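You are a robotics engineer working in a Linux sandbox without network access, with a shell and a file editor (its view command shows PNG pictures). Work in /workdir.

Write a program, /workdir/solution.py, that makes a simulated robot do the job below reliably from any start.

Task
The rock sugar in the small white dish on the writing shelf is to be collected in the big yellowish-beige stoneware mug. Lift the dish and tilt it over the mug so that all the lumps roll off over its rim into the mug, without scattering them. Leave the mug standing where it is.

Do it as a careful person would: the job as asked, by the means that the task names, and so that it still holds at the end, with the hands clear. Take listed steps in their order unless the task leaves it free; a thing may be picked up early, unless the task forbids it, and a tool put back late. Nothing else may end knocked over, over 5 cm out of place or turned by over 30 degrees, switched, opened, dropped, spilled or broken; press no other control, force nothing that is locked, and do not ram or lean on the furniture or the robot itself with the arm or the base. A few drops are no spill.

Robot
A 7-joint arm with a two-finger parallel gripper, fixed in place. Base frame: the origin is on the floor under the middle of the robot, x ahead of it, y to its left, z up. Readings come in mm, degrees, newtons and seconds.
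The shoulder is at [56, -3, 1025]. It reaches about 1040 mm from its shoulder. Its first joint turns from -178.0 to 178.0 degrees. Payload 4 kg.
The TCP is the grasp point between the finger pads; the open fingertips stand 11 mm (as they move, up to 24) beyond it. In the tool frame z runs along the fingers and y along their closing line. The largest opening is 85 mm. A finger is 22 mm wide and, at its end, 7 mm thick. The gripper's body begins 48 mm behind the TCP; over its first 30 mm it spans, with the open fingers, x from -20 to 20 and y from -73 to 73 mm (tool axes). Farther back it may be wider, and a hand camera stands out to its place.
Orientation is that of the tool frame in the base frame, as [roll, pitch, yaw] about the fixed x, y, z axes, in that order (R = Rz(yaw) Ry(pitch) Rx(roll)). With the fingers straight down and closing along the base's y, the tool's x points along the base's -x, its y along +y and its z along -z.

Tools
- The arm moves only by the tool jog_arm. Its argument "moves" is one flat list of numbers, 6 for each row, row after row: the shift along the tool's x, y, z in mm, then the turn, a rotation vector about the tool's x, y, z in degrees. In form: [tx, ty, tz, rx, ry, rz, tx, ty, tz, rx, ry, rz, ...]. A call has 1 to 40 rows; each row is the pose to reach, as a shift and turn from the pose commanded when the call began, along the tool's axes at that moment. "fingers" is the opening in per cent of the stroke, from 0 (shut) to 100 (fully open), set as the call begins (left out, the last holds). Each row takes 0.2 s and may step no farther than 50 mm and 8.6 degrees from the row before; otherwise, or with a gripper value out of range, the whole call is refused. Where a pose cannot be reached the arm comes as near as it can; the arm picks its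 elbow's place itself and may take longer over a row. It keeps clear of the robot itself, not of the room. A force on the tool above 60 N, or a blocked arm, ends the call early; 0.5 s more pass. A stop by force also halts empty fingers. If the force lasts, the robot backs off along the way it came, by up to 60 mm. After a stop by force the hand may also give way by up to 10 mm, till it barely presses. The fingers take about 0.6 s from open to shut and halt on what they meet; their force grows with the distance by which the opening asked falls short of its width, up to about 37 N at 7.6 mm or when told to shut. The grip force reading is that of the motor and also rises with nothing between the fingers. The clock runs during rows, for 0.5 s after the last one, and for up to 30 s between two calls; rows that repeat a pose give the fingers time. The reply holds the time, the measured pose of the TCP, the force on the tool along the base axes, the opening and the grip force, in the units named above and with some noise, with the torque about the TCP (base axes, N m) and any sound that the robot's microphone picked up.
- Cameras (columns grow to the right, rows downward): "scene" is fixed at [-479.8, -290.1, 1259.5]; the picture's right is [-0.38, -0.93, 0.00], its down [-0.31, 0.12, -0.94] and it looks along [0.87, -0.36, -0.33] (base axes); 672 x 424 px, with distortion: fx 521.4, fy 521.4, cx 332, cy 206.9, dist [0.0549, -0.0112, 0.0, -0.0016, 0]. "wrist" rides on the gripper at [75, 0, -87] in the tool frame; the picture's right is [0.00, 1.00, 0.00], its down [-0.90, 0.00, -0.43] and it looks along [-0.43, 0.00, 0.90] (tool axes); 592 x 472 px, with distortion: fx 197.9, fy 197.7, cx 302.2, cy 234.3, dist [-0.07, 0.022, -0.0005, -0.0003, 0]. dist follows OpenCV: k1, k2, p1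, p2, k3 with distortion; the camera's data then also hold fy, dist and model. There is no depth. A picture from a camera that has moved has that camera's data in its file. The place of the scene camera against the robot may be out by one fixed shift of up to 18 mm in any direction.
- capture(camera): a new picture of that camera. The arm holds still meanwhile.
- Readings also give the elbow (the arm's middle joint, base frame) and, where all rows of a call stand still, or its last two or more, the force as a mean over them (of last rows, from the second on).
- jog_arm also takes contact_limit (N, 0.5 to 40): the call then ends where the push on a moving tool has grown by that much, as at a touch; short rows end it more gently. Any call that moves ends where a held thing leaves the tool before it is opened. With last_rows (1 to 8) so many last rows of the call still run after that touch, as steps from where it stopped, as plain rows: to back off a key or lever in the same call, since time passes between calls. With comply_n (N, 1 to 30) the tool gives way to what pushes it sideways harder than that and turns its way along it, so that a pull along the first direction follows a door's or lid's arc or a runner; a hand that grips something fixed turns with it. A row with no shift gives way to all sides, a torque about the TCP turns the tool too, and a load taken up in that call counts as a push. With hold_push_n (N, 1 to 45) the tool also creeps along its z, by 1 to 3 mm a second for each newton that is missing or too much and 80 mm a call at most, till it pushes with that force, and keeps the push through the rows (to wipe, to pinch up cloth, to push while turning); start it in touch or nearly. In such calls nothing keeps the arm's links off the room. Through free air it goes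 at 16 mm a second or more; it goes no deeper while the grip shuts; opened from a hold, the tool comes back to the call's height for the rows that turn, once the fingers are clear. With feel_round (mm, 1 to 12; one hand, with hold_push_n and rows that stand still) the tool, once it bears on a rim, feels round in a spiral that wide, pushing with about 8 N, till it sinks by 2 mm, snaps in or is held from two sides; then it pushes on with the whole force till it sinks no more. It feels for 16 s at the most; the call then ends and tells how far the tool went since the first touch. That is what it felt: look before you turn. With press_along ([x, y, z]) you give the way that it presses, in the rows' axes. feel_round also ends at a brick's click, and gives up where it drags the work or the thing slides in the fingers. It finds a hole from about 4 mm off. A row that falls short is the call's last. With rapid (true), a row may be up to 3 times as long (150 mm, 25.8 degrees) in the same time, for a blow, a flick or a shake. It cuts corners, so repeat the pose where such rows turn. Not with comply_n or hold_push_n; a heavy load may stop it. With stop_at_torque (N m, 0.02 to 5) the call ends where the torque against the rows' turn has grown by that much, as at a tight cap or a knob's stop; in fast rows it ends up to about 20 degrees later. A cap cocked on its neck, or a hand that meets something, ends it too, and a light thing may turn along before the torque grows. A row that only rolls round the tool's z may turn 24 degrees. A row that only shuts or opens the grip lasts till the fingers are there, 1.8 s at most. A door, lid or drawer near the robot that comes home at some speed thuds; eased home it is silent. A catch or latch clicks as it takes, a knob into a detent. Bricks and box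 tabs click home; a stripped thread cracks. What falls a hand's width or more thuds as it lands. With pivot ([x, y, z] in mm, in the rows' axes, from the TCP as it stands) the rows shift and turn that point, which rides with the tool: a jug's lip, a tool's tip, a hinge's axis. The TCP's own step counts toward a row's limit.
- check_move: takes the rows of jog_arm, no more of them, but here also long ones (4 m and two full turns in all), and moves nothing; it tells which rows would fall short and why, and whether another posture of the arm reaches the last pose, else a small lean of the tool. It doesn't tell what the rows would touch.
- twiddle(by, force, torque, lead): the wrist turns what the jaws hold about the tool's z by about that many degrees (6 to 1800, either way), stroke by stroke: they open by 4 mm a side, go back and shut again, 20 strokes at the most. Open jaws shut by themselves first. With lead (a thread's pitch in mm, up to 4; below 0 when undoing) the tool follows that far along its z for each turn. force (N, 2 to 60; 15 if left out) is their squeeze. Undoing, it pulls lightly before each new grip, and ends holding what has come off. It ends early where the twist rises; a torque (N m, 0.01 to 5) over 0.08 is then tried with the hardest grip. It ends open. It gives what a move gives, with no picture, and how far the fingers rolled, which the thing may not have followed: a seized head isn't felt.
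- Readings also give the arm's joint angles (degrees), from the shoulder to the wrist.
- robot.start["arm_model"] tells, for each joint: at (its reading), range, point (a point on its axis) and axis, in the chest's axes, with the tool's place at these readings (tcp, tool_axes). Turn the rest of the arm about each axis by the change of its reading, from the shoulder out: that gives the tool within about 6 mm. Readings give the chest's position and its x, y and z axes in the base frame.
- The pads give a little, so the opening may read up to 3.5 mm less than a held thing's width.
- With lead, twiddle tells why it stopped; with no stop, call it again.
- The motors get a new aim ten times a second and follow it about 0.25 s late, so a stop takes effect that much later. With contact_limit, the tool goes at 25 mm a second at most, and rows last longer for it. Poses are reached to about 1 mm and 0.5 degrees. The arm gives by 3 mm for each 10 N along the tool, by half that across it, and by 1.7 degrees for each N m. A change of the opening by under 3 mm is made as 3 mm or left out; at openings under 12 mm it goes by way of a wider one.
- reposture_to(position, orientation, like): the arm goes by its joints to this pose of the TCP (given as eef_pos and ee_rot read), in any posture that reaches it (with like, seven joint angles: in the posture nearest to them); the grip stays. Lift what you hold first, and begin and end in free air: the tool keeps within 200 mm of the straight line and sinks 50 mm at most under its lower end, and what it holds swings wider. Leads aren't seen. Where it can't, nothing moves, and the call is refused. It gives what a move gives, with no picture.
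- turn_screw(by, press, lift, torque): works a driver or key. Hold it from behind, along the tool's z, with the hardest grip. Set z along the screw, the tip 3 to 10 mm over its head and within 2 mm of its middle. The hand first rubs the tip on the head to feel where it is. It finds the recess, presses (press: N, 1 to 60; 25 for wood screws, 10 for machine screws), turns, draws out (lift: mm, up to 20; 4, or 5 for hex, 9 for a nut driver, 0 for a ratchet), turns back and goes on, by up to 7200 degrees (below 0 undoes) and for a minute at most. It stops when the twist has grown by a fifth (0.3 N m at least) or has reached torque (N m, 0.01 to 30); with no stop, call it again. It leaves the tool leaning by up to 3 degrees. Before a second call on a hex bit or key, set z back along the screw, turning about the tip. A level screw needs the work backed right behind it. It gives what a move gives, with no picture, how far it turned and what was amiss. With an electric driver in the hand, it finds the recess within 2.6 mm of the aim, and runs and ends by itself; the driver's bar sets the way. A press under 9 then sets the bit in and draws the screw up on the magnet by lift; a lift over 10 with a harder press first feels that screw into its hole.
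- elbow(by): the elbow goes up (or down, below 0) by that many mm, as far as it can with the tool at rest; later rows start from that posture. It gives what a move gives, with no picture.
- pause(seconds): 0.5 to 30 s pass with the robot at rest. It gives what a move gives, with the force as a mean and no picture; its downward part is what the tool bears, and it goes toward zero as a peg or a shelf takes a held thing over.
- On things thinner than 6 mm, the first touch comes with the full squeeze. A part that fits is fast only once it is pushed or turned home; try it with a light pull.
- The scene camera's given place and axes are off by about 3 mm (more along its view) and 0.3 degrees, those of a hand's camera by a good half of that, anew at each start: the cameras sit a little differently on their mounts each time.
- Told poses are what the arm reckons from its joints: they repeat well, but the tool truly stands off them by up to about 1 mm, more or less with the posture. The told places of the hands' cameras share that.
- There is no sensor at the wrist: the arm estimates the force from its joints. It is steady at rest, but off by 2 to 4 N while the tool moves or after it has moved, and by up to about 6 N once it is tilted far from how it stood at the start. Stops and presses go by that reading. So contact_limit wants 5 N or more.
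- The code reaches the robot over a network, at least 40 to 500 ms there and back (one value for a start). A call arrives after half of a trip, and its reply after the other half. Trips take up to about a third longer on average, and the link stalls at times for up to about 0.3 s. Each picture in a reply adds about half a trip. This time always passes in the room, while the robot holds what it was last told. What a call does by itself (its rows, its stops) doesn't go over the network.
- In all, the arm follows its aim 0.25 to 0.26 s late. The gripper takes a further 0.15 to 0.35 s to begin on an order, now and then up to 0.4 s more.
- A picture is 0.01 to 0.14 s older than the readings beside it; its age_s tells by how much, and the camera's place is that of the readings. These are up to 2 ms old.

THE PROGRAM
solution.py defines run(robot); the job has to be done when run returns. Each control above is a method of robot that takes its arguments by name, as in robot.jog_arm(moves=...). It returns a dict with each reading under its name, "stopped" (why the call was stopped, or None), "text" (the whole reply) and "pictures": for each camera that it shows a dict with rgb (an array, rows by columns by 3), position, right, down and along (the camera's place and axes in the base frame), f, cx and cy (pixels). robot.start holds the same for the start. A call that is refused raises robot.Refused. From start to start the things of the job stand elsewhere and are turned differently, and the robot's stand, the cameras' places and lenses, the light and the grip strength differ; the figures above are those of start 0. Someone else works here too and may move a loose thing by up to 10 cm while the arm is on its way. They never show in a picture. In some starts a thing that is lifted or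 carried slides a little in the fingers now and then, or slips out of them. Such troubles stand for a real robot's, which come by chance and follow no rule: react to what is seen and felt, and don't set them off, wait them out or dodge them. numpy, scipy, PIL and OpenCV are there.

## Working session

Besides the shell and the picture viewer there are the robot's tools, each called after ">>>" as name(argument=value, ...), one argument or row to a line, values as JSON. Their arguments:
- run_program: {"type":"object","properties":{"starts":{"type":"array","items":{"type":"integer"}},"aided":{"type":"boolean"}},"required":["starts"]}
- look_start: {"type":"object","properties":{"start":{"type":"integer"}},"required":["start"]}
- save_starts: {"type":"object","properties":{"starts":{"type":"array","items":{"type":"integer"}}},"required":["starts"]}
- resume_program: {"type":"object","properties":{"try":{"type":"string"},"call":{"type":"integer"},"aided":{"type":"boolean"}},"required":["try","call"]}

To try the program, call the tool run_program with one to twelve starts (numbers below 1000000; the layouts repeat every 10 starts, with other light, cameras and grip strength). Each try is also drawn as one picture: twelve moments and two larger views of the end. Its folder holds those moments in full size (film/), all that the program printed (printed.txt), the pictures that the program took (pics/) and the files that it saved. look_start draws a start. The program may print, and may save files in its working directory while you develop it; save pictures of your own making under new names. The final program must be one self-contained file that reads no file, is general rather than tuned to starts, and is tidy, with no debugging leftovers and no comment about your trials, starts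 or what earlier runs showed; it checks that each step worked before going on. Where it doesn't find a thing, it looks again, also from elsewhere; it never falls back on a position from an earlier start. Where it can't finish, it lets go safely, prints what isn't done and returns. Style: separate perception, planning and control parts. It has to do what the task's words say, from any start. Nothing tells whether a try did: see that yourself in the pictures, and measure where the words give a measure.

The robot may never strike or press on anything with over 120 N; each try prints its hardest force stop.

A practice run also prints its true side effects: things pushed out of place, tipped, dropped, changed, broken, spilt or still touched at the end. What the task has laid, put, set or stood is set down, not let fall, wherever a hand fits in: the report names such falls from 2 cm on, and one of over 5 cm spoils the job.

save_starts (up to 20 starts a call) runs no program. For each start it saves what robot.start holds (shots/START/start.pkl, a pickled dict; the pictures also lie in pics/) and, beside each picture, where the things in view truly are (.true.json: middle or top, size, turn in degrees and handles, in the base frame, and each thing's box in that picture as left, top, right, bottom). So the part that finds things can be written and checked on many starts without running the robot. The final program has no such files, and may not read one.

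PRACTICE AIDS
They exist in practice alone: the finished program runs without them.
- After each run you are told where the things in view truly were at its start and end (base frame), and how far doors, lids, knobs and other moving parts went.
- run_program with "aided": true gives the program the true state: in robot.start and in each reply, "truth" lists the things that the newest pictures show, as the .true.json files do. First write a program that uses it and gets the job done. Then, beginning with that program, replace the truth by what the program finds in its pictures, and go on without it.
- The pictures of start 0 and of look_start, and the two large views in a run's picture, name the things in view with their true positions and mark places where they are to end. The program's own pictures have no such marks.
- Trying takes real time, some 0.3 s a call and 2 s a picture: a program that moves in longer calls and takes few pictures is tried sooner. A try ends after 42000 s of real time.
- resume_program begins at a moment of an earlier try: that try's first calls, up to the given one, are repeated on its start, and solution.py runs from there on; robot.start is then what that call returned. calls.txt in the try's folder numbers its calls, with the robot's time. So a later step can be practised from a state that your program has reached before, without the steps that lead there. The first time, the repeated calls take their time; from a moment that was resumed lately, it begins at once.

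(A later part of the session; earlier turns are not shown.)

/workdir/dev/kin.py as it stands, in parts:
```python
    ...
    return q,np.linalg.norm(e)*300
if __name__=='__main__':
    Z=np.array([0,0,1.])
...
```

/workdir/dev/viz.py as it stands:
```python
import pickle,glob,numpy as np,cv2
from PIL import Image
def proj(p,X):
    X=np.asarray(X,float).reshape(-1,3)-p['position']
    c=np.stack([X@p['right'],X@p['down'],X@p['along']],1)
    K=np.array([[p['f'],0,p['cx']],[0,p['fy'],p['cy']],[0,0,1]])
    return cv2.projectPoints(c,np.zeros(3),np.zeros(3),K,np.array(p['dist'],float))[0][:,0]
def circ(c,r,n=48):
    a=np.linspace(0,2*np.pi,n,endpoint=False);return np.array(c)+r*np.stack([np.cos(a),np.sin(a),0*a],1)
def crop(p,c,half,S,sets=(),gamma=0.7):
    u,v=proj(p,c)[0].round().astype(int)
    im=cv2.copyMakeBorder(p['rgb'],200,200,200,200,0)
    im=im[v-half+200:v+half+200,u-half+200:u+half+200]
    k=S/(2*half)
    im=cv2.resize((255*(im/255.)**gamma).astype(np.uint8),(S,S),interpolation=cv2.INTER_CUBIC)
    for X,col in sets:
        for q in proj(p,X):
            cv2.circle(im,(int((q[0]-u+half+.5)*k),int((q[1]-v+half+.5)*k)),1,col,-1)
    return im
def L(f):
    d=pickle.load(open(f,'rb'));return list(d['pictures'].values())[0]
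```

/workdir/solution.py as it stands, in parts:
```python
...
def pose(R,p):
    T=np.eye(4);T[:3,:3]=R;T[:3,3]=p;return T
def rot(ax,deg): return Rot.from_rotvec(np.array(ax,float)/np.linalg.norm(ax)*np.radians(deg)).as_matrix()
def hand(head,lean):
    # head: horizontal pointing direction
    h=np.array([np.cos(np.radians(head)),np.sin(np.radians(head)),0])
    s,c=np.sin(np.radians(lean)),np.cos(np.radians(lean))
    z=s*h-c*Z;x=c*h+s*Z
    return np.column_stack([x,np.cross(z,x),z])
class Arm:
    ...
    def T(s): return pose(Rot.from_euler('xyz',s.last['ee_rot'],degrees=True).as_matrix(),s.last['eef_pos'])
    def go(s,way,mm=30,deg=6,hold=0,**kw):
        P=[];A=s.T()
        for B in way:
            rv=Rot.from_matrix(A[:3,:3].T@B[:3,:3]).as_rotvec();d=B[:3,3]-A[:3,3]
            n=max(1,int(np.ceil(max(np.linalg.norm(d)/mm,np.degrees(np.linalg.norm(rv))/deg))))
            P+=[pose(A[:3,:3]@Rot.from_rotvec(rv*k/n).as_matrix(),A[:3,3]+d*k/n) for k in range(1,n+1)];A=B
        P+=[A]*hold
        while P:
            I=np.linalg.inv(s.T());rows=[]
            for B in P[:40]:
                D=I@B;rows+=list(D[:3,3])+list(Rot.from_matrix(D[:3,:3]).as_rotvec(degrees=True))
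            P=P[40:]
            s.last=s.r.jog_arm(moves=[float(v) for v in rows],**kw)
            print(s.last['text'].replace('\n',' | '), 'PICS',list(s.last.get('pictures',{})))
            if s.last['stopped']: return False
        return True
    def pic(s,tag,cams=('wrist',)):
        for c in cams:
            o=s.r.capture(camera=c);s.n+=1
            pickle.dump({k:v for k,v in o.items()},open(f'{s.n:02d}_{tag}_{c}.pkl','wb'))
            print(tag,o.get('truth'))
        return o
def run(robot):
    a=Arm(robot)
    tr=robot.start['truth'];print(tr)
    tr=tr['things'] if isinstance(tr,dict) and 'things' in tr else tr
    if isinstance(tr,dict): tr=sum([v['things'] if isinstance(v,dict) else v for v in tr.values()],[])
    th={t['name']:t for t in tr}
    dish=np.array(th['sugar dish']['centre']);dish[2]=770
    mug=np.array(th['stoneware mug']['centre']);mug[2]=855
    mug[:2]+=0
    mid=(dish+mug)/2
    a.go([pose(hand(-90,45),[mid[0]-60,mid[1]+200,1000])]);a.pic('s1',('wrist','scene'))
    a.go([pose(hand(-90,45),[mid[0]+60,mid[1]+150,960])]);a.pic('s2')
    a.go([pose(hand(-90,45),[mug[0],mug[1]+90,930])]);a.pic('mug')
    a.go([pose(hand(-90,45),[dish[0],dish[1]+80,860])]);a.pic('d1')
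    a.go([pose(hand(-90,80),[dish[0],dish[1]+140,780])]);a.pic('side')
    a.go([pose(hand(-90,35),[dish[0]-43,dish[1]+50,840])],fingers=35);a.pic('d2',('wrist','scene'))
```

View /workdir/dev/v/a.png

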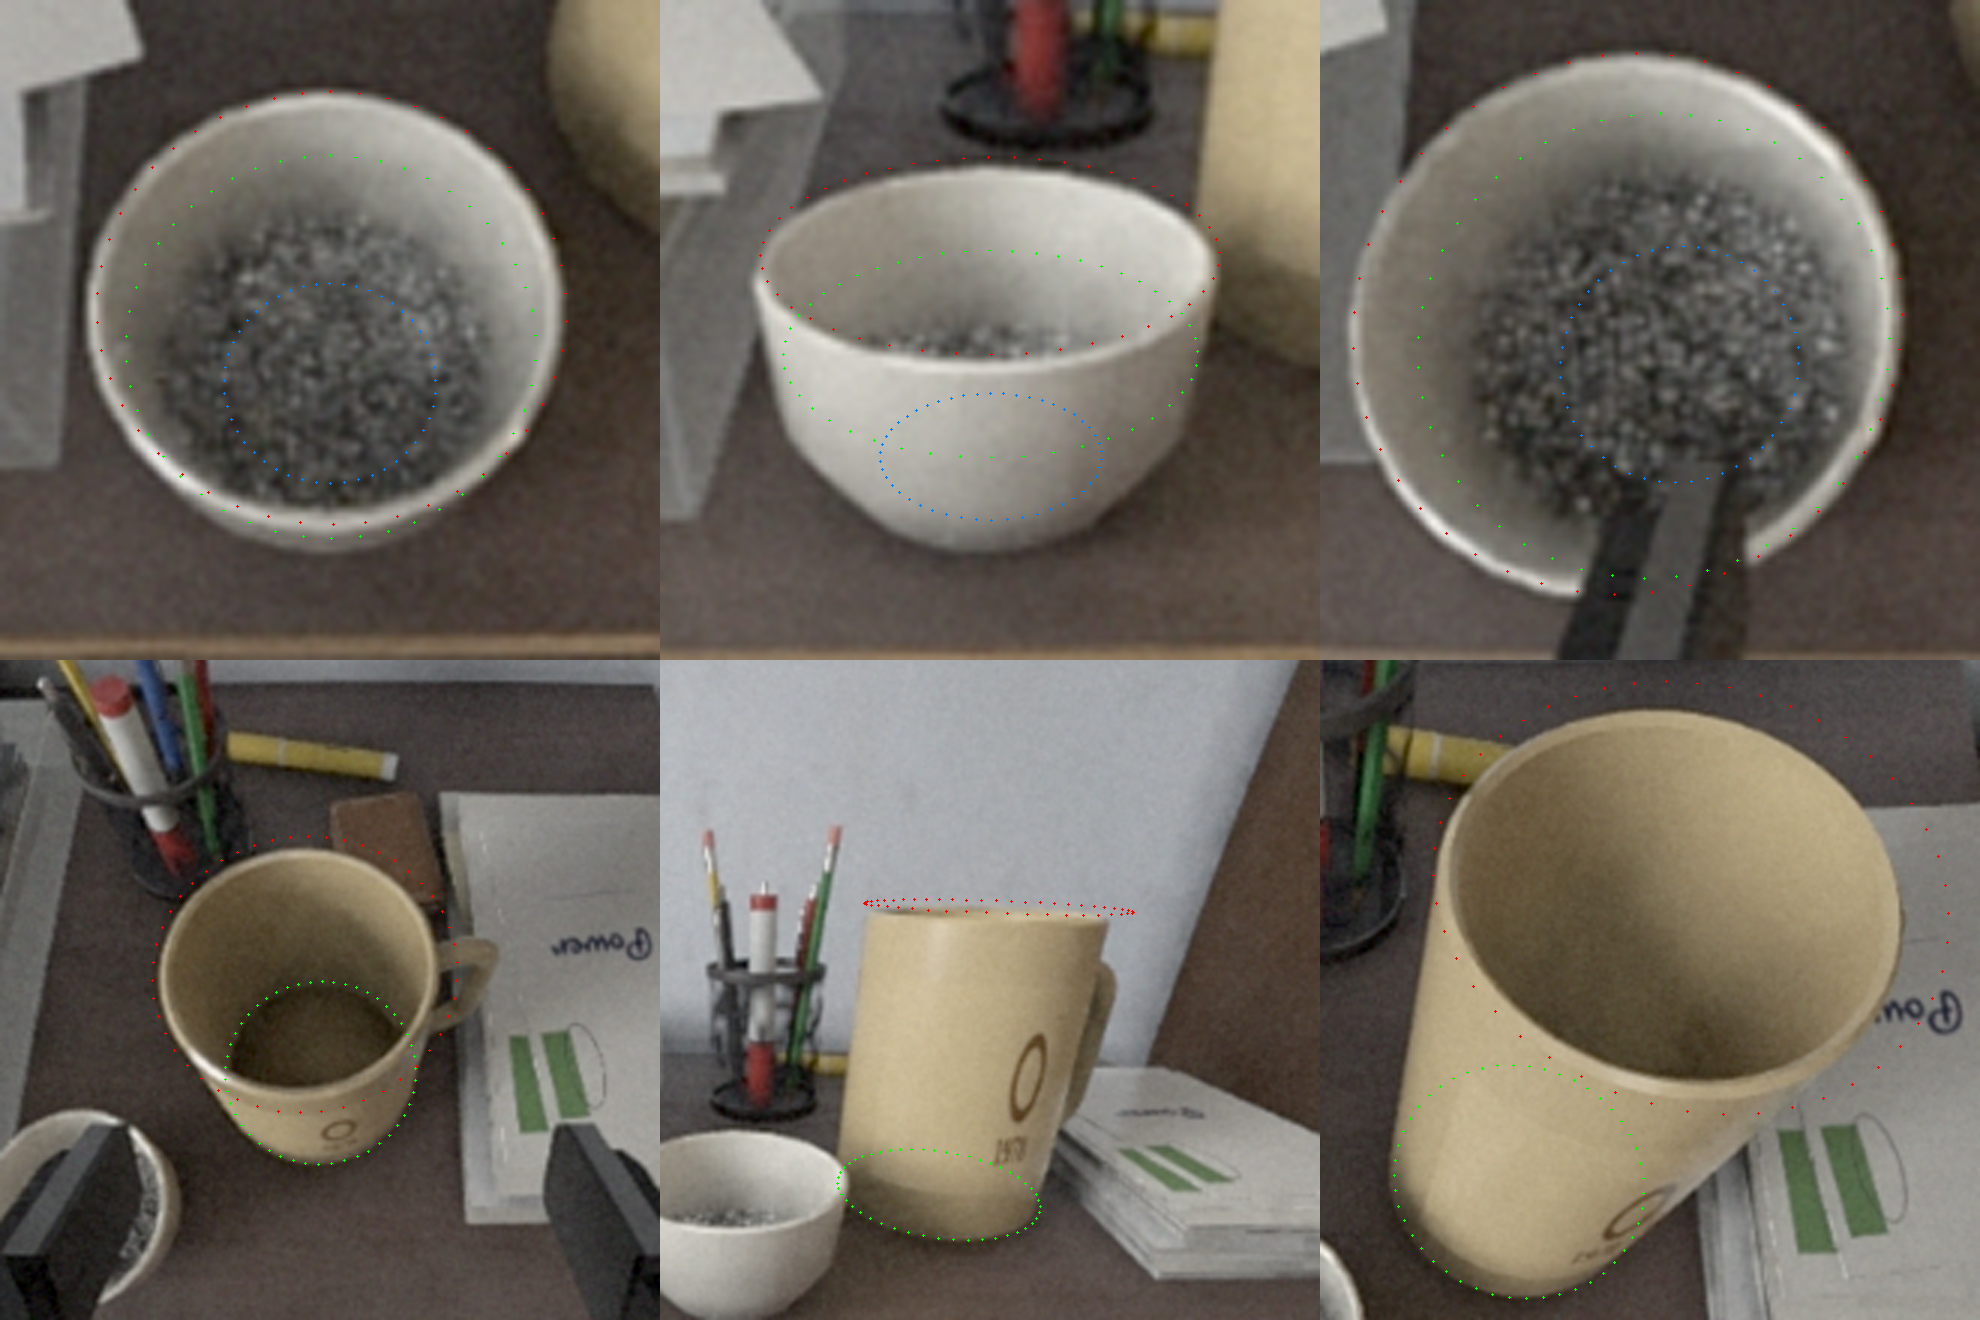

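```bash
cd /workdir; cat > dev/fit0.py <<'E'
import sys;sys.path.insert(0,'/workdir/dev')
from viz import *
from scipy.optimize import least_squares
from scipy.ndimage import map_coordinates
def feat(p,kind):
    im=p['rgb'].astype(np.float32)
    f=im.min(2) if kind=='dish' else (im[...,0]+im[...,1])/2-im[...,2]
    return cv2.GaussianBlur(f,(0,0),0.7)
def edges(p,F,c,r,sign,w):
    N=90;X=circ(c,r,N);q=proj(p,X)
    t=np.roll(q,-1,0)-np.roll(q,1,0);n=np.stack([t[:,1],-t[:,0]],1);n/=np.linalg.norm(n,axis=1)[:,None]
    n*=np.sign(((q-q.mean(0))*n).sum(1))[:,None]
    s=np.arange(-w,w+.01,.25)
    S=q[:,None]+s[None,:,None]*n[:,None]
    g=lambda o:map_coordinates(F,[(S+o*n[:,None])[...,1],(S+o*n[:,None])[...,0]],order=1)
    G=sign*(g(.5)-g(-.5));k=G.argmax(1)
    rad=(X-c)/r;v=p['position']-X;v/=np.linalg.norm(v,axis=1)[:,None]
    face=(rad*v).sum(1)
    ok=((face<-0.0) if sign<0 else (face>0.15))&(k>0)&(k<len(s)-1)&(G.max(1)>2)
    return np.where(ok)[0],S[np.arange(N),k][ok],n[ok]
def fit(ps,kind,x):
    Fs=[feat(p,kind) for p in ps]
    for w in (8,5,3,2,2):
        E=[(p,sg,*edges(p,F,x[:3],x[3]-(x[4] if sg>0 else 0),sg,w)) for p,F in zip(ps,Fs) for sg in(-1,1)]
        def res(x): return np.concatenate([((proj(p,circ(x[:3],x[3]-(x[4] if sg>0 else 0),90))[i]-e)*n).sum(1) for p,sg,i,e,n in E])
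        o=least_squares(res,x,loss='cauchy',f_scale=0.4);x=o.x
    return x.round(2),np.median(abs(o.fun)),len(o.fun)
if __name__=='__main__':
    R='/workdir/runs/002_start0/'
    ps=[L(R+f+'_wrist.pkl') for f in ['01_s1','03_s2','04_mug','05_d1','07_d2']]
    print(fit(ps,'mug',np.array([90,-700,855,48,4.])))
    print(fit([ps[i] for i in (0,1,3,4)],'dish',np.array([200,-620,770,45,3.])))
E
python3 dev/fit0.py
```

```text
(array([  91.99, -700.32,  853.05,   49.47,    3.36]), np.float64(0.49101893822353976), 408)
(array([ 201.34, -620.18,  767.42,   44.86,    3.73]), np.float64(0.2511553453617328), 304)
```

```bash
cd /workdir; python3 - <<'E'
s=open('solution.py').read()
head=s[:s.index('def run(robot)')]
head=head.replace("print(tag,o.get('truth'))","print(tag,[t for t in o.get('truth',[]) if t['name'] in('sugar dish',) or 'sugar' in t['name'] or 'mug' in t['name']])")
head=head.replace("print(s.last['text'].replace('\\n',' | '), 'PICS',list(s.last.get('pictures',{})))","print(' | '.join(l for l in s.last['text'].split('\\n') if not l.startswith(('chest','joints allow'))))")
open('dev/head.py','w').write(head)
E
cat > dev/exp1.py <<'E'
def run(robot):
    a=Arm(robot)
    th={t['name']:t for t in robot.start['truth']}
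    dish=np.array(th['sugar dish']['centre']);dish[2]=770
    mug=np.array(th['stoneware mug']['centre']);mug[2]=855
    mug[:2]+=(16.5,4.4)
    phi=35;lipaz=-30
    R=hand(-90,phi)
    tip=dish+np.array([-41.5,-7.5,-15])
    G=pose(R,tip-24*R[:,2])
    up=lambda T,h:pose(T[:3,:3],T[:3,3]+Z*h)
    a.go([pose(R,G[:3,3]+[0,120,200]),up(G,60)],fingers=35);a.pic('pre')
    a.go([G],mm=10,hold=1);a.pic('at')
    a.go([G],hold=5,fingers=0);a.pic('shut')
    a.go([up(G,20)],mm=5);a.pic('lift',('wrist','scene'))
    a.go([up(G,160)],mm=15);a.pic('high',('wrist','scene'))
    inhand=np.linalg.inv(pose(rot(Z,lipaz),dish))@G
    aa=np.linspace(0,2*np.pi,72);prof=np.concatenate([np.stack([r*np.cos(aa),r*np.sin(aa),0*aa+z],1) for r,z in[(45,0),(43,-25),(27,-50)]])
    def at(t):
        R=rot([0,1,0],t);b=-(R@inhand[:3,2])
        R=rot(Z,100-np.degrees(np.arctan2(b[1],b[0])))@R
        u=np.cross(R[:,1],Z)
        lip=R@[43,0,0]
        p=mug+u*np.interp(t,[0,30,55,100,130],[43,15,-12,-12,0])-lip*[1,1,0]
        p[2]=mug[2]+10-(prof@R.T)[:,2].min()
        return pose(R,p)@inhand
    a.go([at(0)],mm=15,deg=4);a.pic('t0',('wrist','scene'))
    t0=0
    for t in [30,45,60,70,80,90,100,110,120,130]:
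        a.go([at(x) for x in np.arange(t0+2.5,t+.1,2.5)],mm=15,deg=4);t0=t
        a.pic(f't{t}',('wrist','scene'))
    a.go([at(x) for x in np.arange(125,-1,-5)],mm=25,deg=7);a.pic('back',('wrist','scene'))
    a.go([up(G,160),up(G,20)],mm=20);a.pic('over')
    a.go([up(G,-1)],mm=4,hold=1)
    a.go([a.T()],hold=4,fingers=35);a.pic('free')
    a.go([up(G,60),up(G,160)],mm=20)
    a.go([pose(hand(-90,30),mug+[0,40,70])],fingers=100);a.pic('mug',('wrist','scene'))
    a.go([pose(hand(-90,35),mug+[0,200,150])])
E
cat dev/head.py dev/exp1.py > solution.py
```

```text
(no output)
```

>>> run_program(
  starts=[2],
  aided=true,
)

```text
start 2: the program ran to its end; ended at 62 s after 58 calls; force stops 0; side effects: none; picture: runs/003_start2/film.png
truly, at the start (base frame, mm): sugar dish middle [200.0, -670.0, 745.0], turned -90.0 degrees; stoneware mug middle [74.0, -754.0, 787.0], turned -165.0 degrees
truly, at the end (base frame, mm): sugar dish middle [197.0, -671.0, 745.0], turned -90.0 degrees; stoneware mug middle [74.0, -754.0, 787.0], turned -165.0 degrees; pencil middle [148.0, -884.0, 809.0], turned -29.0 degrees; envelope middle [-80.0, -803.0, 741.0], turned 1.0 degrees; envelope middle [-79.0, -805.0, 742.0], turned 7.0 degrees; booklet middle [-77.0, -804.0, 737.0], turned 1.0 degrees; booklet middle [-71.0, -800.0, 729.0], turned -3.0 degrees; marker pen middle [177.0, -883.0, 791.0], turned 17.0 degrees; pen middle [200.0, -886.0, 795.0], turned -152.0 degrees; envelope middle [-79.0, -804.0, 732.0], turned 7.0 degrees; booklet middle [-70.0, -805.0, 722.0], turned 0.0 degrees; pen middle [151.0, -915.0, 795.0], turned 29.0 degrees; pencil middle [203.0, -915.0, 809.0], turned 150.0 degrees; pen pot middle [175.0, -900.0,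 769.0], turned -90.0 degrees; booklet middle [369.0, -807.0, 786.0], turned -173.0 degrees; pen middle [174.0, -928.0, 795.0], turned 91.0 degrees
.0], 'size': [141.0, 108.0, 135.0], 'yaw': -165.0, 'tilt': 0, 'foot_top_z': [720.0, 855.0], 'handles': [[13.0, -771.0, 797.0]]}]
time: 52.3 | eef_pos: [157.7, -664.3, 776.4] | ee_rot: [-179.3, -35.2, -90.4] | ft_force: [-2.2, -0.2, 3.9] | moment: [0.29, -0.44, 0.17] | grip_width: 6.1 | finger_force: 33.1 | joint angles: [-72.6, 50.5, 10.2, 96.9, 22.6, -1.7, -36.3] | elbow: [152.1, -312.0, 1291.1]
time: 54.7 | eef_pos: [157.6, -664.2, 776.2] | ee_rot: [-179.2, -35.2, -90.5] | ft_force: [-0.6, -0.3, 0.7] | mean force: [-0.66, -0.31, 0.77] | moment: [0.2, -0.18, 0.06] | grip_width: 29.9 | finger_force: 0.0 | joint angles: [-72.8, 50.5, 10.1, 96.9, 22.6, -1.7, -36.3] | elbow: [151.0, -312.0, 1291.1]
free [{'name': 'sugar dish', 'centre': [197.0, -671.0, 745.0], 'size': [90.0, 88.0, 50.0], 'yaw': -90.0, 'tilt': 0, 'foot_top_z': [720.0, 770.0]}, {'name': 'stoneware mug', 'centre': [74.0, -754.0, 787.0], 'size': [141.0, 108.0, 135.0], 'yaw': -165.0, 'tilt': 0, 'foot_top_z': [720.0, 855.0], 'handles': [[13.0, -771.0, 797.0]]}]
time: 57.8 | eef_pos: [160.7, -664.0, 931.2] | ee_rot: [179.1, -34.9, -89.5] | ft_force: [0.0, 0.8, 1.0] | moment: [0.15, 0.1, 0.0] | grip_width: 29.9 | finger_force: 0.0 | joint angles: [-78.1, 35.2, 0.0, 90.4, 20.7, 21.4, -28.8] | elbow: [105.0, -239.0, 1369.2]
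time: 59.6 | eef_pos: [90.8, -708.5, 924.5] | ee_rot: [-180.0, -30.0, -90.0] | ft_force: [-0.4, -0.3, 0.7] | moment: [0.18, -0.01, 0.11] | grip_width: 85.3 | finger_force: 0.1 | joint angles: [-92.4, 41.9, -10.0, 76.6, 15.5, 32.7, -14.2] | elbow: [43.0, -280.0, 1339.0]
mug [{'name': 'sugar dish', 'centre': [197.0, -671.0, 745.0], 'size': [90.0, 88.0, 50.0], 'yaw': -90.0, 'tilt': 0, 'foot_top_z': [720.0, 770.0]}, {'name': 'stoneware mug', 'centre': [74.0, -754.0, 787.0], 'size': [141.0, 108.0, 135.0], 'yaw': -165.0, 'tilt': 0, 'foot_top_z': [720.0, 855.0], 'handles': [[13.0, -771.0, 797.0]]}]
mug [{'name': 'sugar dish', 'centre': [197.0, -671.0, 745.0], 'size': [90.0, 88.0, 50.0], 'yaw': -90.0, 'tilt': 0, 'foot_top_z': [720.0, 770.0]}, {'name': 'stoneware mug', 'centre': [74.0, -754.0, 787.0], 'size': [141.0, 108.0, 135.0], 'yaw': -165.0, 'tilt': 0, 'foot_top_z': [720.0, 855.0], 'handles': [[13.0, -771.0, 797.0]]}]
time: 61.8 | eef_pos: [90.7, -549.3, 1005.3] | ee_rot: [-179.9, -35.0, -90.1] | ft_force: [-0.7, -0.9, 0.6] | moment: [0.33, -0.18, -0.01] | grip_width: 85.3 | finger_force: 0.0 | joint angles: [-94.1, 15.7, -10.7, 107.7, 15.7, 22.7, -18.1] | elbow: [46.9, -112.1, 1430.1]
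```

```bash
cd /workdir; R=runs/003_start2; sed -e "s/{'name': 'stoneware mug.*//" -e "s/'size': [^]]*\], //" $R/printed.txt | uniq | cut -c1-330; cat > dev/mont.py <<'E'
import sys,glob,pickle,numpy as np,cv2,os
from PIL import Image
def mont(ims,cols,out,tags=None):
    H=max(i.shape[0] for i in ims);W=max(i.shape[1] for i in ims)
    M=np.zeros((-(-len(ims)//cols)*H,cols*W,3),np.uint8)
    for k,i in enumerate(ims):
        i=np.ascontiguousarray(i)
        if tags: cv2.putText(i,tags[k],(4,16),0,0.55,(255,255,0),1)
        M[k//cols*H:k//cols*H+i.shape[0],k%cols*W:k%cols*W+i.shape[1]]=i
    Image.fromarray(M).save(out)
g=lambda im,x=0.7:(255*(im/255.)**x).astype(np.uint8)
E
python3 -c "
import sys;sys.path.insert(0,'dev')
from mont import *;from viz import *
fs=sorted(glob.glob('$R/*wrist.pkl'))
mont([g(L(f)['rgb'][60:440,60:460]) for f in fs],5,'dev/v/a.png',[os.path.basename(f) for f in fs])
fs=sorted(glob.glob('$R/*scene.pkl'))
mont([cv2.resize(g(L(f)['rgb'][160:400,130:400]),None,fx=1.8,fy=1.8,interpolation=cv2.INTER_CUBIC) for f in fs],4,'dev/v/b.png',[os.path.basename(f) for f in fs])
"
```

```text
time: 5.3 | eef_pos: [158.1, -663.8, 834.9] | ee_rot: [-180.0, -34.9, -90.0] | ft_force: [-0.9, -1.0, 0.4] | moment: [0.32, -0.16, 0.17] | grip_width: 29.6 | finger_force: 0.1 | joint angles: [-74.6, 44.0, 6.7, 95.6, 19.5, 6.7, -30.7] | elbow: [133.0, -284.0, 1326.9]
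pre [{'name': 'sugar dish', 'centre': [200.0, -670.0, 745.0], 'yaw': -90.0, 'tilt': 0, 'foot_top_z': [720.0, 770.0]}, 
time: 7.6 | eef_pos: [159.0, -664.1, 774.4] | ee_rot: [-180.0, -34.9, -89.9] | ft_force: [0.0, 0.5, 0.7] | moment: [0.22, -0.02, 0.11] | grip_width: 29.6 | finger_force: 0.0 | joint angles: [-72.0, 50.8, 10.5, 96.6, 18.1, -1.0, -31.9] | elbow: [156.0, -313.0, 1290.0]
at [{'name': 'sugar dish', 'centre': [200.0, -670.0, 745.0], 'yaw': -90.0, 'tilt': 0, 'foot_top_z': [720.0, 770.0]}, 
time: 9.5 | eef_pos: [158.6, -663.5, 775.7] | ee_rot: [-179.8, -35.3, -90.1] | ft_force: [-0.9, -0.3, 4.0] | mean force: [0.29, -0.06, 2.22] | moment: [0.45, -0.22, 0.19] | grip_width: 6.1 | finger_force: 33.2 | joint angles: [-71.9, 50.6, 10.8, 97.0, 18.0, -1.8, -32.0] | elbow: [156.0, -311.9, 1291.1]
shut [{'name': 'sugar dish', 'centre': [199.0, -670.0, 745.0], 'yaw': -90.0, 'tilt': 1, 'foot_top_z': [720.0, 771.0]}, 
time: 11.0 | eef_pos: [158.0, -663.8, 793.5] | ee_rot: [179.7, -35.0, -89.9] | ft_force: [-0.4, -0.8, -1.9] | moment: [0.1, 0.0, 0.0] | grip_width: 6.1 | finger_force: 33.1 | joint angles: [-72.4, 48.6, 9.9, 96.6, 18.3, 1.1, -31.4] | elbow: [150.0, -303.0, 1302.0]
lift [{'name': 'sugar dish', 'centre': [198.0, -670.0, 762.0], 'yaw': -90.0, 'tilt': 3, 'foot_top_z': [734.0, 789.0]}, 
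time: 13.8 | eef_pos: [158.4, -663.6, 935.4] | ee_rot: [-179.9, -34.8, -90.2] | ft_force: [0.8, -1.1, -1.4] | moment: [0.2, 0.2, 0.03] | grip_width: 6.1 | finger_force: 32.7 | joint angles: [-80.3, 34.8, -2.5, 90.4, 21.4, 21.8, -28.9] | elbow: [95.0, -236.9, 1370.1]
high [{'name': 'sugar dish', 'centre': [198.0, -670.0, 904.0], 'yaw': -90.0, 'tilt': 3, 'foot_top_z': [877.0, 931.0]}, 
time: 16.6 | eef_pos: [48.9, -751.2, 918.7] | ee_rot: [180.0, -35.0, -80.0] | ft_force: [-0.8, 0.0, -0.5] | moment: [0.18, 0.02, 0.01] | grip_width: 6.1 | finger_force: 33.0 | joint angles: [-106.1, 48.0, -23.5, 71.8, 17.9, 29.0, 2.1] | elbow: [-32.0, -297.0, 1308.0]
t0 [{'name': 'sugar dish', 'centre': [89.0, -751.0, 887.0], 'yaw': -80.0, 'tilt': 3, 'foot_top_z': [859.0, 914.0]}, 
t0 [{'name': 'sugar dish', 'centre': [89.0, -751.0, 887.0], 'yaw': -80.0, 'tilt': 3, 'foot_top_z': [860.0, 915.0]}, 
time: 22.2 | eef_pos: [50.2, -788.4, 946.2] | ee_rot: [153.1, -17.1, -19.9] | ft_force: [-1.1, -0.3, -1.9] | moment: [0.02, -0.07, 0.07] | grip_width: 6.1 | finger_force: 33.1 | joint angles: [-107.2, 55.5, -36.8, 53.1, 31.4, 47.6, 53.4] | elbow: [-48.0, -327.1, 1266.3]
t30 [{'name': 'sugar dish', 'centre': [58.0, -768.0, 900.0], 'yaw': -35.0, 'tilt': 32, 'foot_top_z': [847.0, 953.0]}, 
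time: 24.8 | eef_pos: [64.0, -801.1, 951.3] | ee_rot: [141.6, -6.6, 1.8] | ft_force: [0.8, 0.5, -0.8] | moment: [0.18, 0.1, -0.07] | grip_width: 6.1 | finger_force: 32.4 | joint angles: [-109.2, 54.5, -39.4, 60.8, 38.5, 36.0, 70.0] | elbow: [-57.8, -319.0, 1271.9]
t45 [{'name': 'sugar dish', 'centre': [56.0, -788.0, 902.0], 'yaw': -20.0, 'tilt': 47, 'foot_top_z': [841.0, 963.0]}, 
t45 [{'name': 'sugar dish', 'centre': [57.0, -788.0, 901.0], 'yaw': -20.0, 'tilt': 47, 'foot_top_z': [840.0, 962.0]}, 
time: 26.9 | eef_pos: [78.4, -798.7, 949.8] | ee_rot: [131.6, 3.7, 13.2] | ft_force: [0.4, 2.4, -0.9] | moment: [-0.12, 0.0, -0.04] | grip_width: 6.1 | finger_force: 33.1 | joint angles: [-108.7, 50.5, -32.7, 74.4, 48.2, 15.6, 70.6] | elbow: [-48.9, -303.1, 1295.0]
t60 [{'name': 'sugar dish', 'centre': [62.0, -798.0, 901.0], 'yaw': -15.0, 'tilt': 62, 'foot_top_z': [836.0, 966.0]}, 
time: 28.6 | eef_pos: [88.7, -788.1, 952.1] | ee_rot: [123.9, 11.0, 17.3] | ft_force: [-0.3, -1.0, -1.3] | moment: [0.32, -0.02, 0.05] | grip_width: 6.1 | finger_force: 33.0 | joint angles: [-94.6, 44.5, -4.6, 86.0, 50.6, -9.8, 61.9] | elbow: [31.0, -293.0, 1325.1]
t70 [{'name': 'sugar dish', 'centre': [68.0, -797.0, 906.0], 'yaw': -15.0, 'tilt': 72, 'foot_top_z': [841.0, 971.0]}, 
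t70 [{'name': 'sugar dish', 'centre': [69.0, -797.0, 906.0], 'yaw': -15.0, 'tilt': 72, 'foot_top_z': [841.0, 971.0]}, 
time: 30.3 | eef_pos: [95.5, -776.6, 950.8] | ee_rot: [116.6, 17.9, 18.5] | ft_force: [-1.2, 0.2, 0.0] | moment: [0.37, -0.01, 0.16] | grip_width: 6.1 | finger_force: 32.7 | joint angles: [-82.1, 45.4, 15.1, 95.1, 32.7, -30.3, 76.3] | elbow: [96.0, -298.9, 1319.1]
t80 [{'name': 'sugar dish', 'centre': [72.0, -793.0, 908.0], 'yaw': -17.0, 'tilt': 82, 'foot_top_z': [845.0, 971.0]}, 
time: 31.9 | eef_pos: [101.9, -762.0, 949.1] | ee_rot: [108.5, 24.1, 17.9] | ft_force: [-1.1, 1.2, -0.2] | moment: [0.4, -0.03, 0.16] | grip_width: 6.1 | finger_force: 33.0 | joint angles: [-77.5, 48.8, 21.5, 102.4, 21.7, -47.9, 88.0] | elbow: [122.9, -312.0, 1300.1]
t90 [{'name': 'sugar dish', 'centre': [77.0, -786.0, 911.0], 'yaw': -20.0, 'tilt': 92, 'foot_top_z': [850.0, 972.0]}, 
time: 33.5 | eef_pos: [107.7, -748.0, 947.6] | ee_rot: [99.0, 30.1, 14.6] | ft_force: [-0.7, 0.8, 0.7] | moment: [0.47, 0.11, 0.12] | grip_width: 6.1 | finger_force: 33.1 | joint angles: [-74.9, 54.2, 24.0, 107.2, 12.7, -65.2, 96.8] | elbow: [144.0, -333.0, 1269.1]
t100 [{'name': 'sugar dish', 'centre': [81.0, -779.0, 916.0], 'yaw': -25.0, 'tilt': 102, 'foot_top_z': [851.0, 980.0]}, 
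time: 35.1 | eef_pos: [113.5, -732.0, 941.8] | ee_rot: [89.2, 35.5, 9.6] | ft_force: [-1.6, 0.6, 1.4] | moment: [0.54, 0.08, 0.22] | grip_width: 6.1 | finger_force: 32.8 | joint angles: [-73.4, 60.8, 24.5, 109.7, 5.4, -80.9, 103.3] | elbow: [159.9, -354.9, 1228.2]
t110 [{'name': 'sugar dish', 'centre': [86.0, -767.0, 917.0], 'yaw': -30.0, 'tilt': 112, 'foot_top_z': [851.0, 982.0]}, 
t110 [{'name': 'sugar dish', 'centre': [85.0, -767.0, 917.0], 'yaw': -30.0, 'tilt': 112, 'foot_top_z': [851.0, 982.0]}, 
time: 36.7 | eef_pos: [119.1, -716.1, 935.8] | ee_rot: [77.9, 40.2, 2.0] | ft_force: [-1.2, 0.7, 0.9] | moment: [0.54, 0.1, 0.2] | grip_width: 6.1 | finger_force: 32.4 | joint angles: [-72.2, 68.2, 24.1, 109.2, -2.2, -94.7, 108.4] | elbow: [174.1, -375.1, 1178.9]
t120 [{'name': 'sugar dish', 'centre': [89.0, -754.0, 919.0], 'yaw': -36.0, 'tilt': 122, 'foot_top_z': [854.0, 983.0]}, 
time: 38.3 | eef_pos: [124.6, -703.3, 926.2] | ee_rot: [65.4, 43.0, -7.3] | ft_force: [-2.9, 2.3, 0.6] | moment: [0.5, 0.14, 0.36] | grip_width: 6.1 | finger_force: 32.8 | joint angles: [-71.4, 75.9, 23.2, 105.5, -9.3, -105.6, 112.4] | elbow: [183.9, -389.0, 1124.9]
t130 [{'name': 'sugar dish', 'centre': [94.0, -743.0, 917.0], 'yaw': -41.0, 'tilt': 132, 'foot_top_z': [855.0, 979.0]}, 
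t130 [{'name': 'sugar dish', 'centre': [93.0, -743.0, 917.0], 'yaw': -41.0, 'tilt': 132, 'foot_top_z': [855.0, 979.0]}, 
time: 46.4 | eef_pos: [48.5, -750.0, 920.2] | ee_rot: [-180.0, -34.9, -79.6] | ft_force: [0.0, -0.2, 0.2] | moment: [0.31, 0.12, 0.03] | grip_width: 6.1 | finger_force: 33.0 | joint angles: [-109.8, 49.5, -31.2, 71.5, 28.3, 30.9, -4.3] | elbow: [-54.1, -297.0, 1301.1]
back [{'name': 'sugar dish', 'centre': [89.0, -749.0, 889.0], 'yaw': -80.0, 'tilt': 3, 'foot_top_z': [861.0, 916.0]}, 
time: 50.2 | eef_pos: [159.8, -665.1, 794.9] | ee_rot: [-179.9, -35.1, -90.1] | ft_force: [0.2, -1.4, -0.5] | moment: [0.35, 0.16, 0.04] | grip_width: 5.5 | finger_force: 32.3 | joint angles: [-72.6, 48.5, 9.5, 96.4, 23.0, 1.2, -36.2] | elbow: [149.1, -302.9, 1302.9]
over [{'name': 'sugar dish', 'centre': [199.0, -671.0, 763.0], 'yaw': -90.0, 'tilt': 3, 'foot_top_z': [735.0, 791.0]}, 
time: 52.3 | eef_pos: [157.7, -664.3, 776.4] | ee_rot: [-179.3, -35.2, -90.4] | ft_force: [-2.2, -0.2, 3.9] | moment: [0.29, -0.44, 0.17] | grip_width: 6.1 | finger_force: 33.1 | joint angles: [-72.6, 50.5, 10.2, 96.9, 22.6, -1.7, -36.3] | elbow: [152.1, -312.0, 1291.1]
time: 54.7 | eef_pos: [157.6, -664.2, 776.2] | ee_rot: [-179.2, -35.2, -90.5] | ft_force: [-0.6, -0.3, 0.7] | mean force: [-0.66, -0.31, 0.77] | moment: [0.2, -0.18, 0.06] | grip_width: 29.9 | finger_force: 0.0 | joint angles: [-72.8, 50.5, 10.1, 96.9, 22.6, -1.7, -36.3] | elbow: [151.0, -312.0, 1291.1]
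free [{'name': 'sugar dish', 'centre': [197.0, -671.0, 745.0], 'yaw': -90.0, 'tilt': 0, 'foot_top_z': [720.0, 770.0]}, 
time: 57.8 | eef_pos: [160.7, -664.0, 931.2] | ee_rot: [179.1, -34.9, -89.5] | ft_force: [0.0, 0.8, 1.0] | moment: [0.15, 0.1, 0.0] | grip_width: 29.9 | finger_force: 0.0 | joint angles: [-78.1, 35.2, 0.0, 90.4, 20.7, 21.4, -28.8] | elbow: [105.0, -239.0, 1369.2]
time: 59.6 | eef_pos: [90.8, -708.5, 924.5] | ee_rot: [-180.0, -30.0, -90.0] | ft_force: [-0.4, -0.3, 0.7] | moment: [0.18, -0.01, 0.11] | grip_width: 85.3 | finger_force: 0.1 | joint angles: [-92.4, 41.9, -10.0, 76.6, 15.5, 32.7, -14.2] | elbow: [43.0, -280.0, 1339.0]
mug [{'name': 'sugar dish', 'centre': [197.0, -671.0, 745.0], 'yaw': -90.0, 'tilt': 0, 'foot_top_z': [720.0, 770.0]}, 
time: 61.8 | eef_pos: [90.7, -549.3, 1005.3] | ee_rot: [-179.9, -35.0, -90.1] | ft_force: [-0.7, -0.9, 0.6] | moment: [0.33, -0.18, -0.01] | grip_width: 85.3 | finger_force: 0.0 | joint angles: [-94.1, 15.7, -10.7, 107.7, 15.7, 22.7, -18.1] | elbow: [46.9, -112.1, 1430.1]
```

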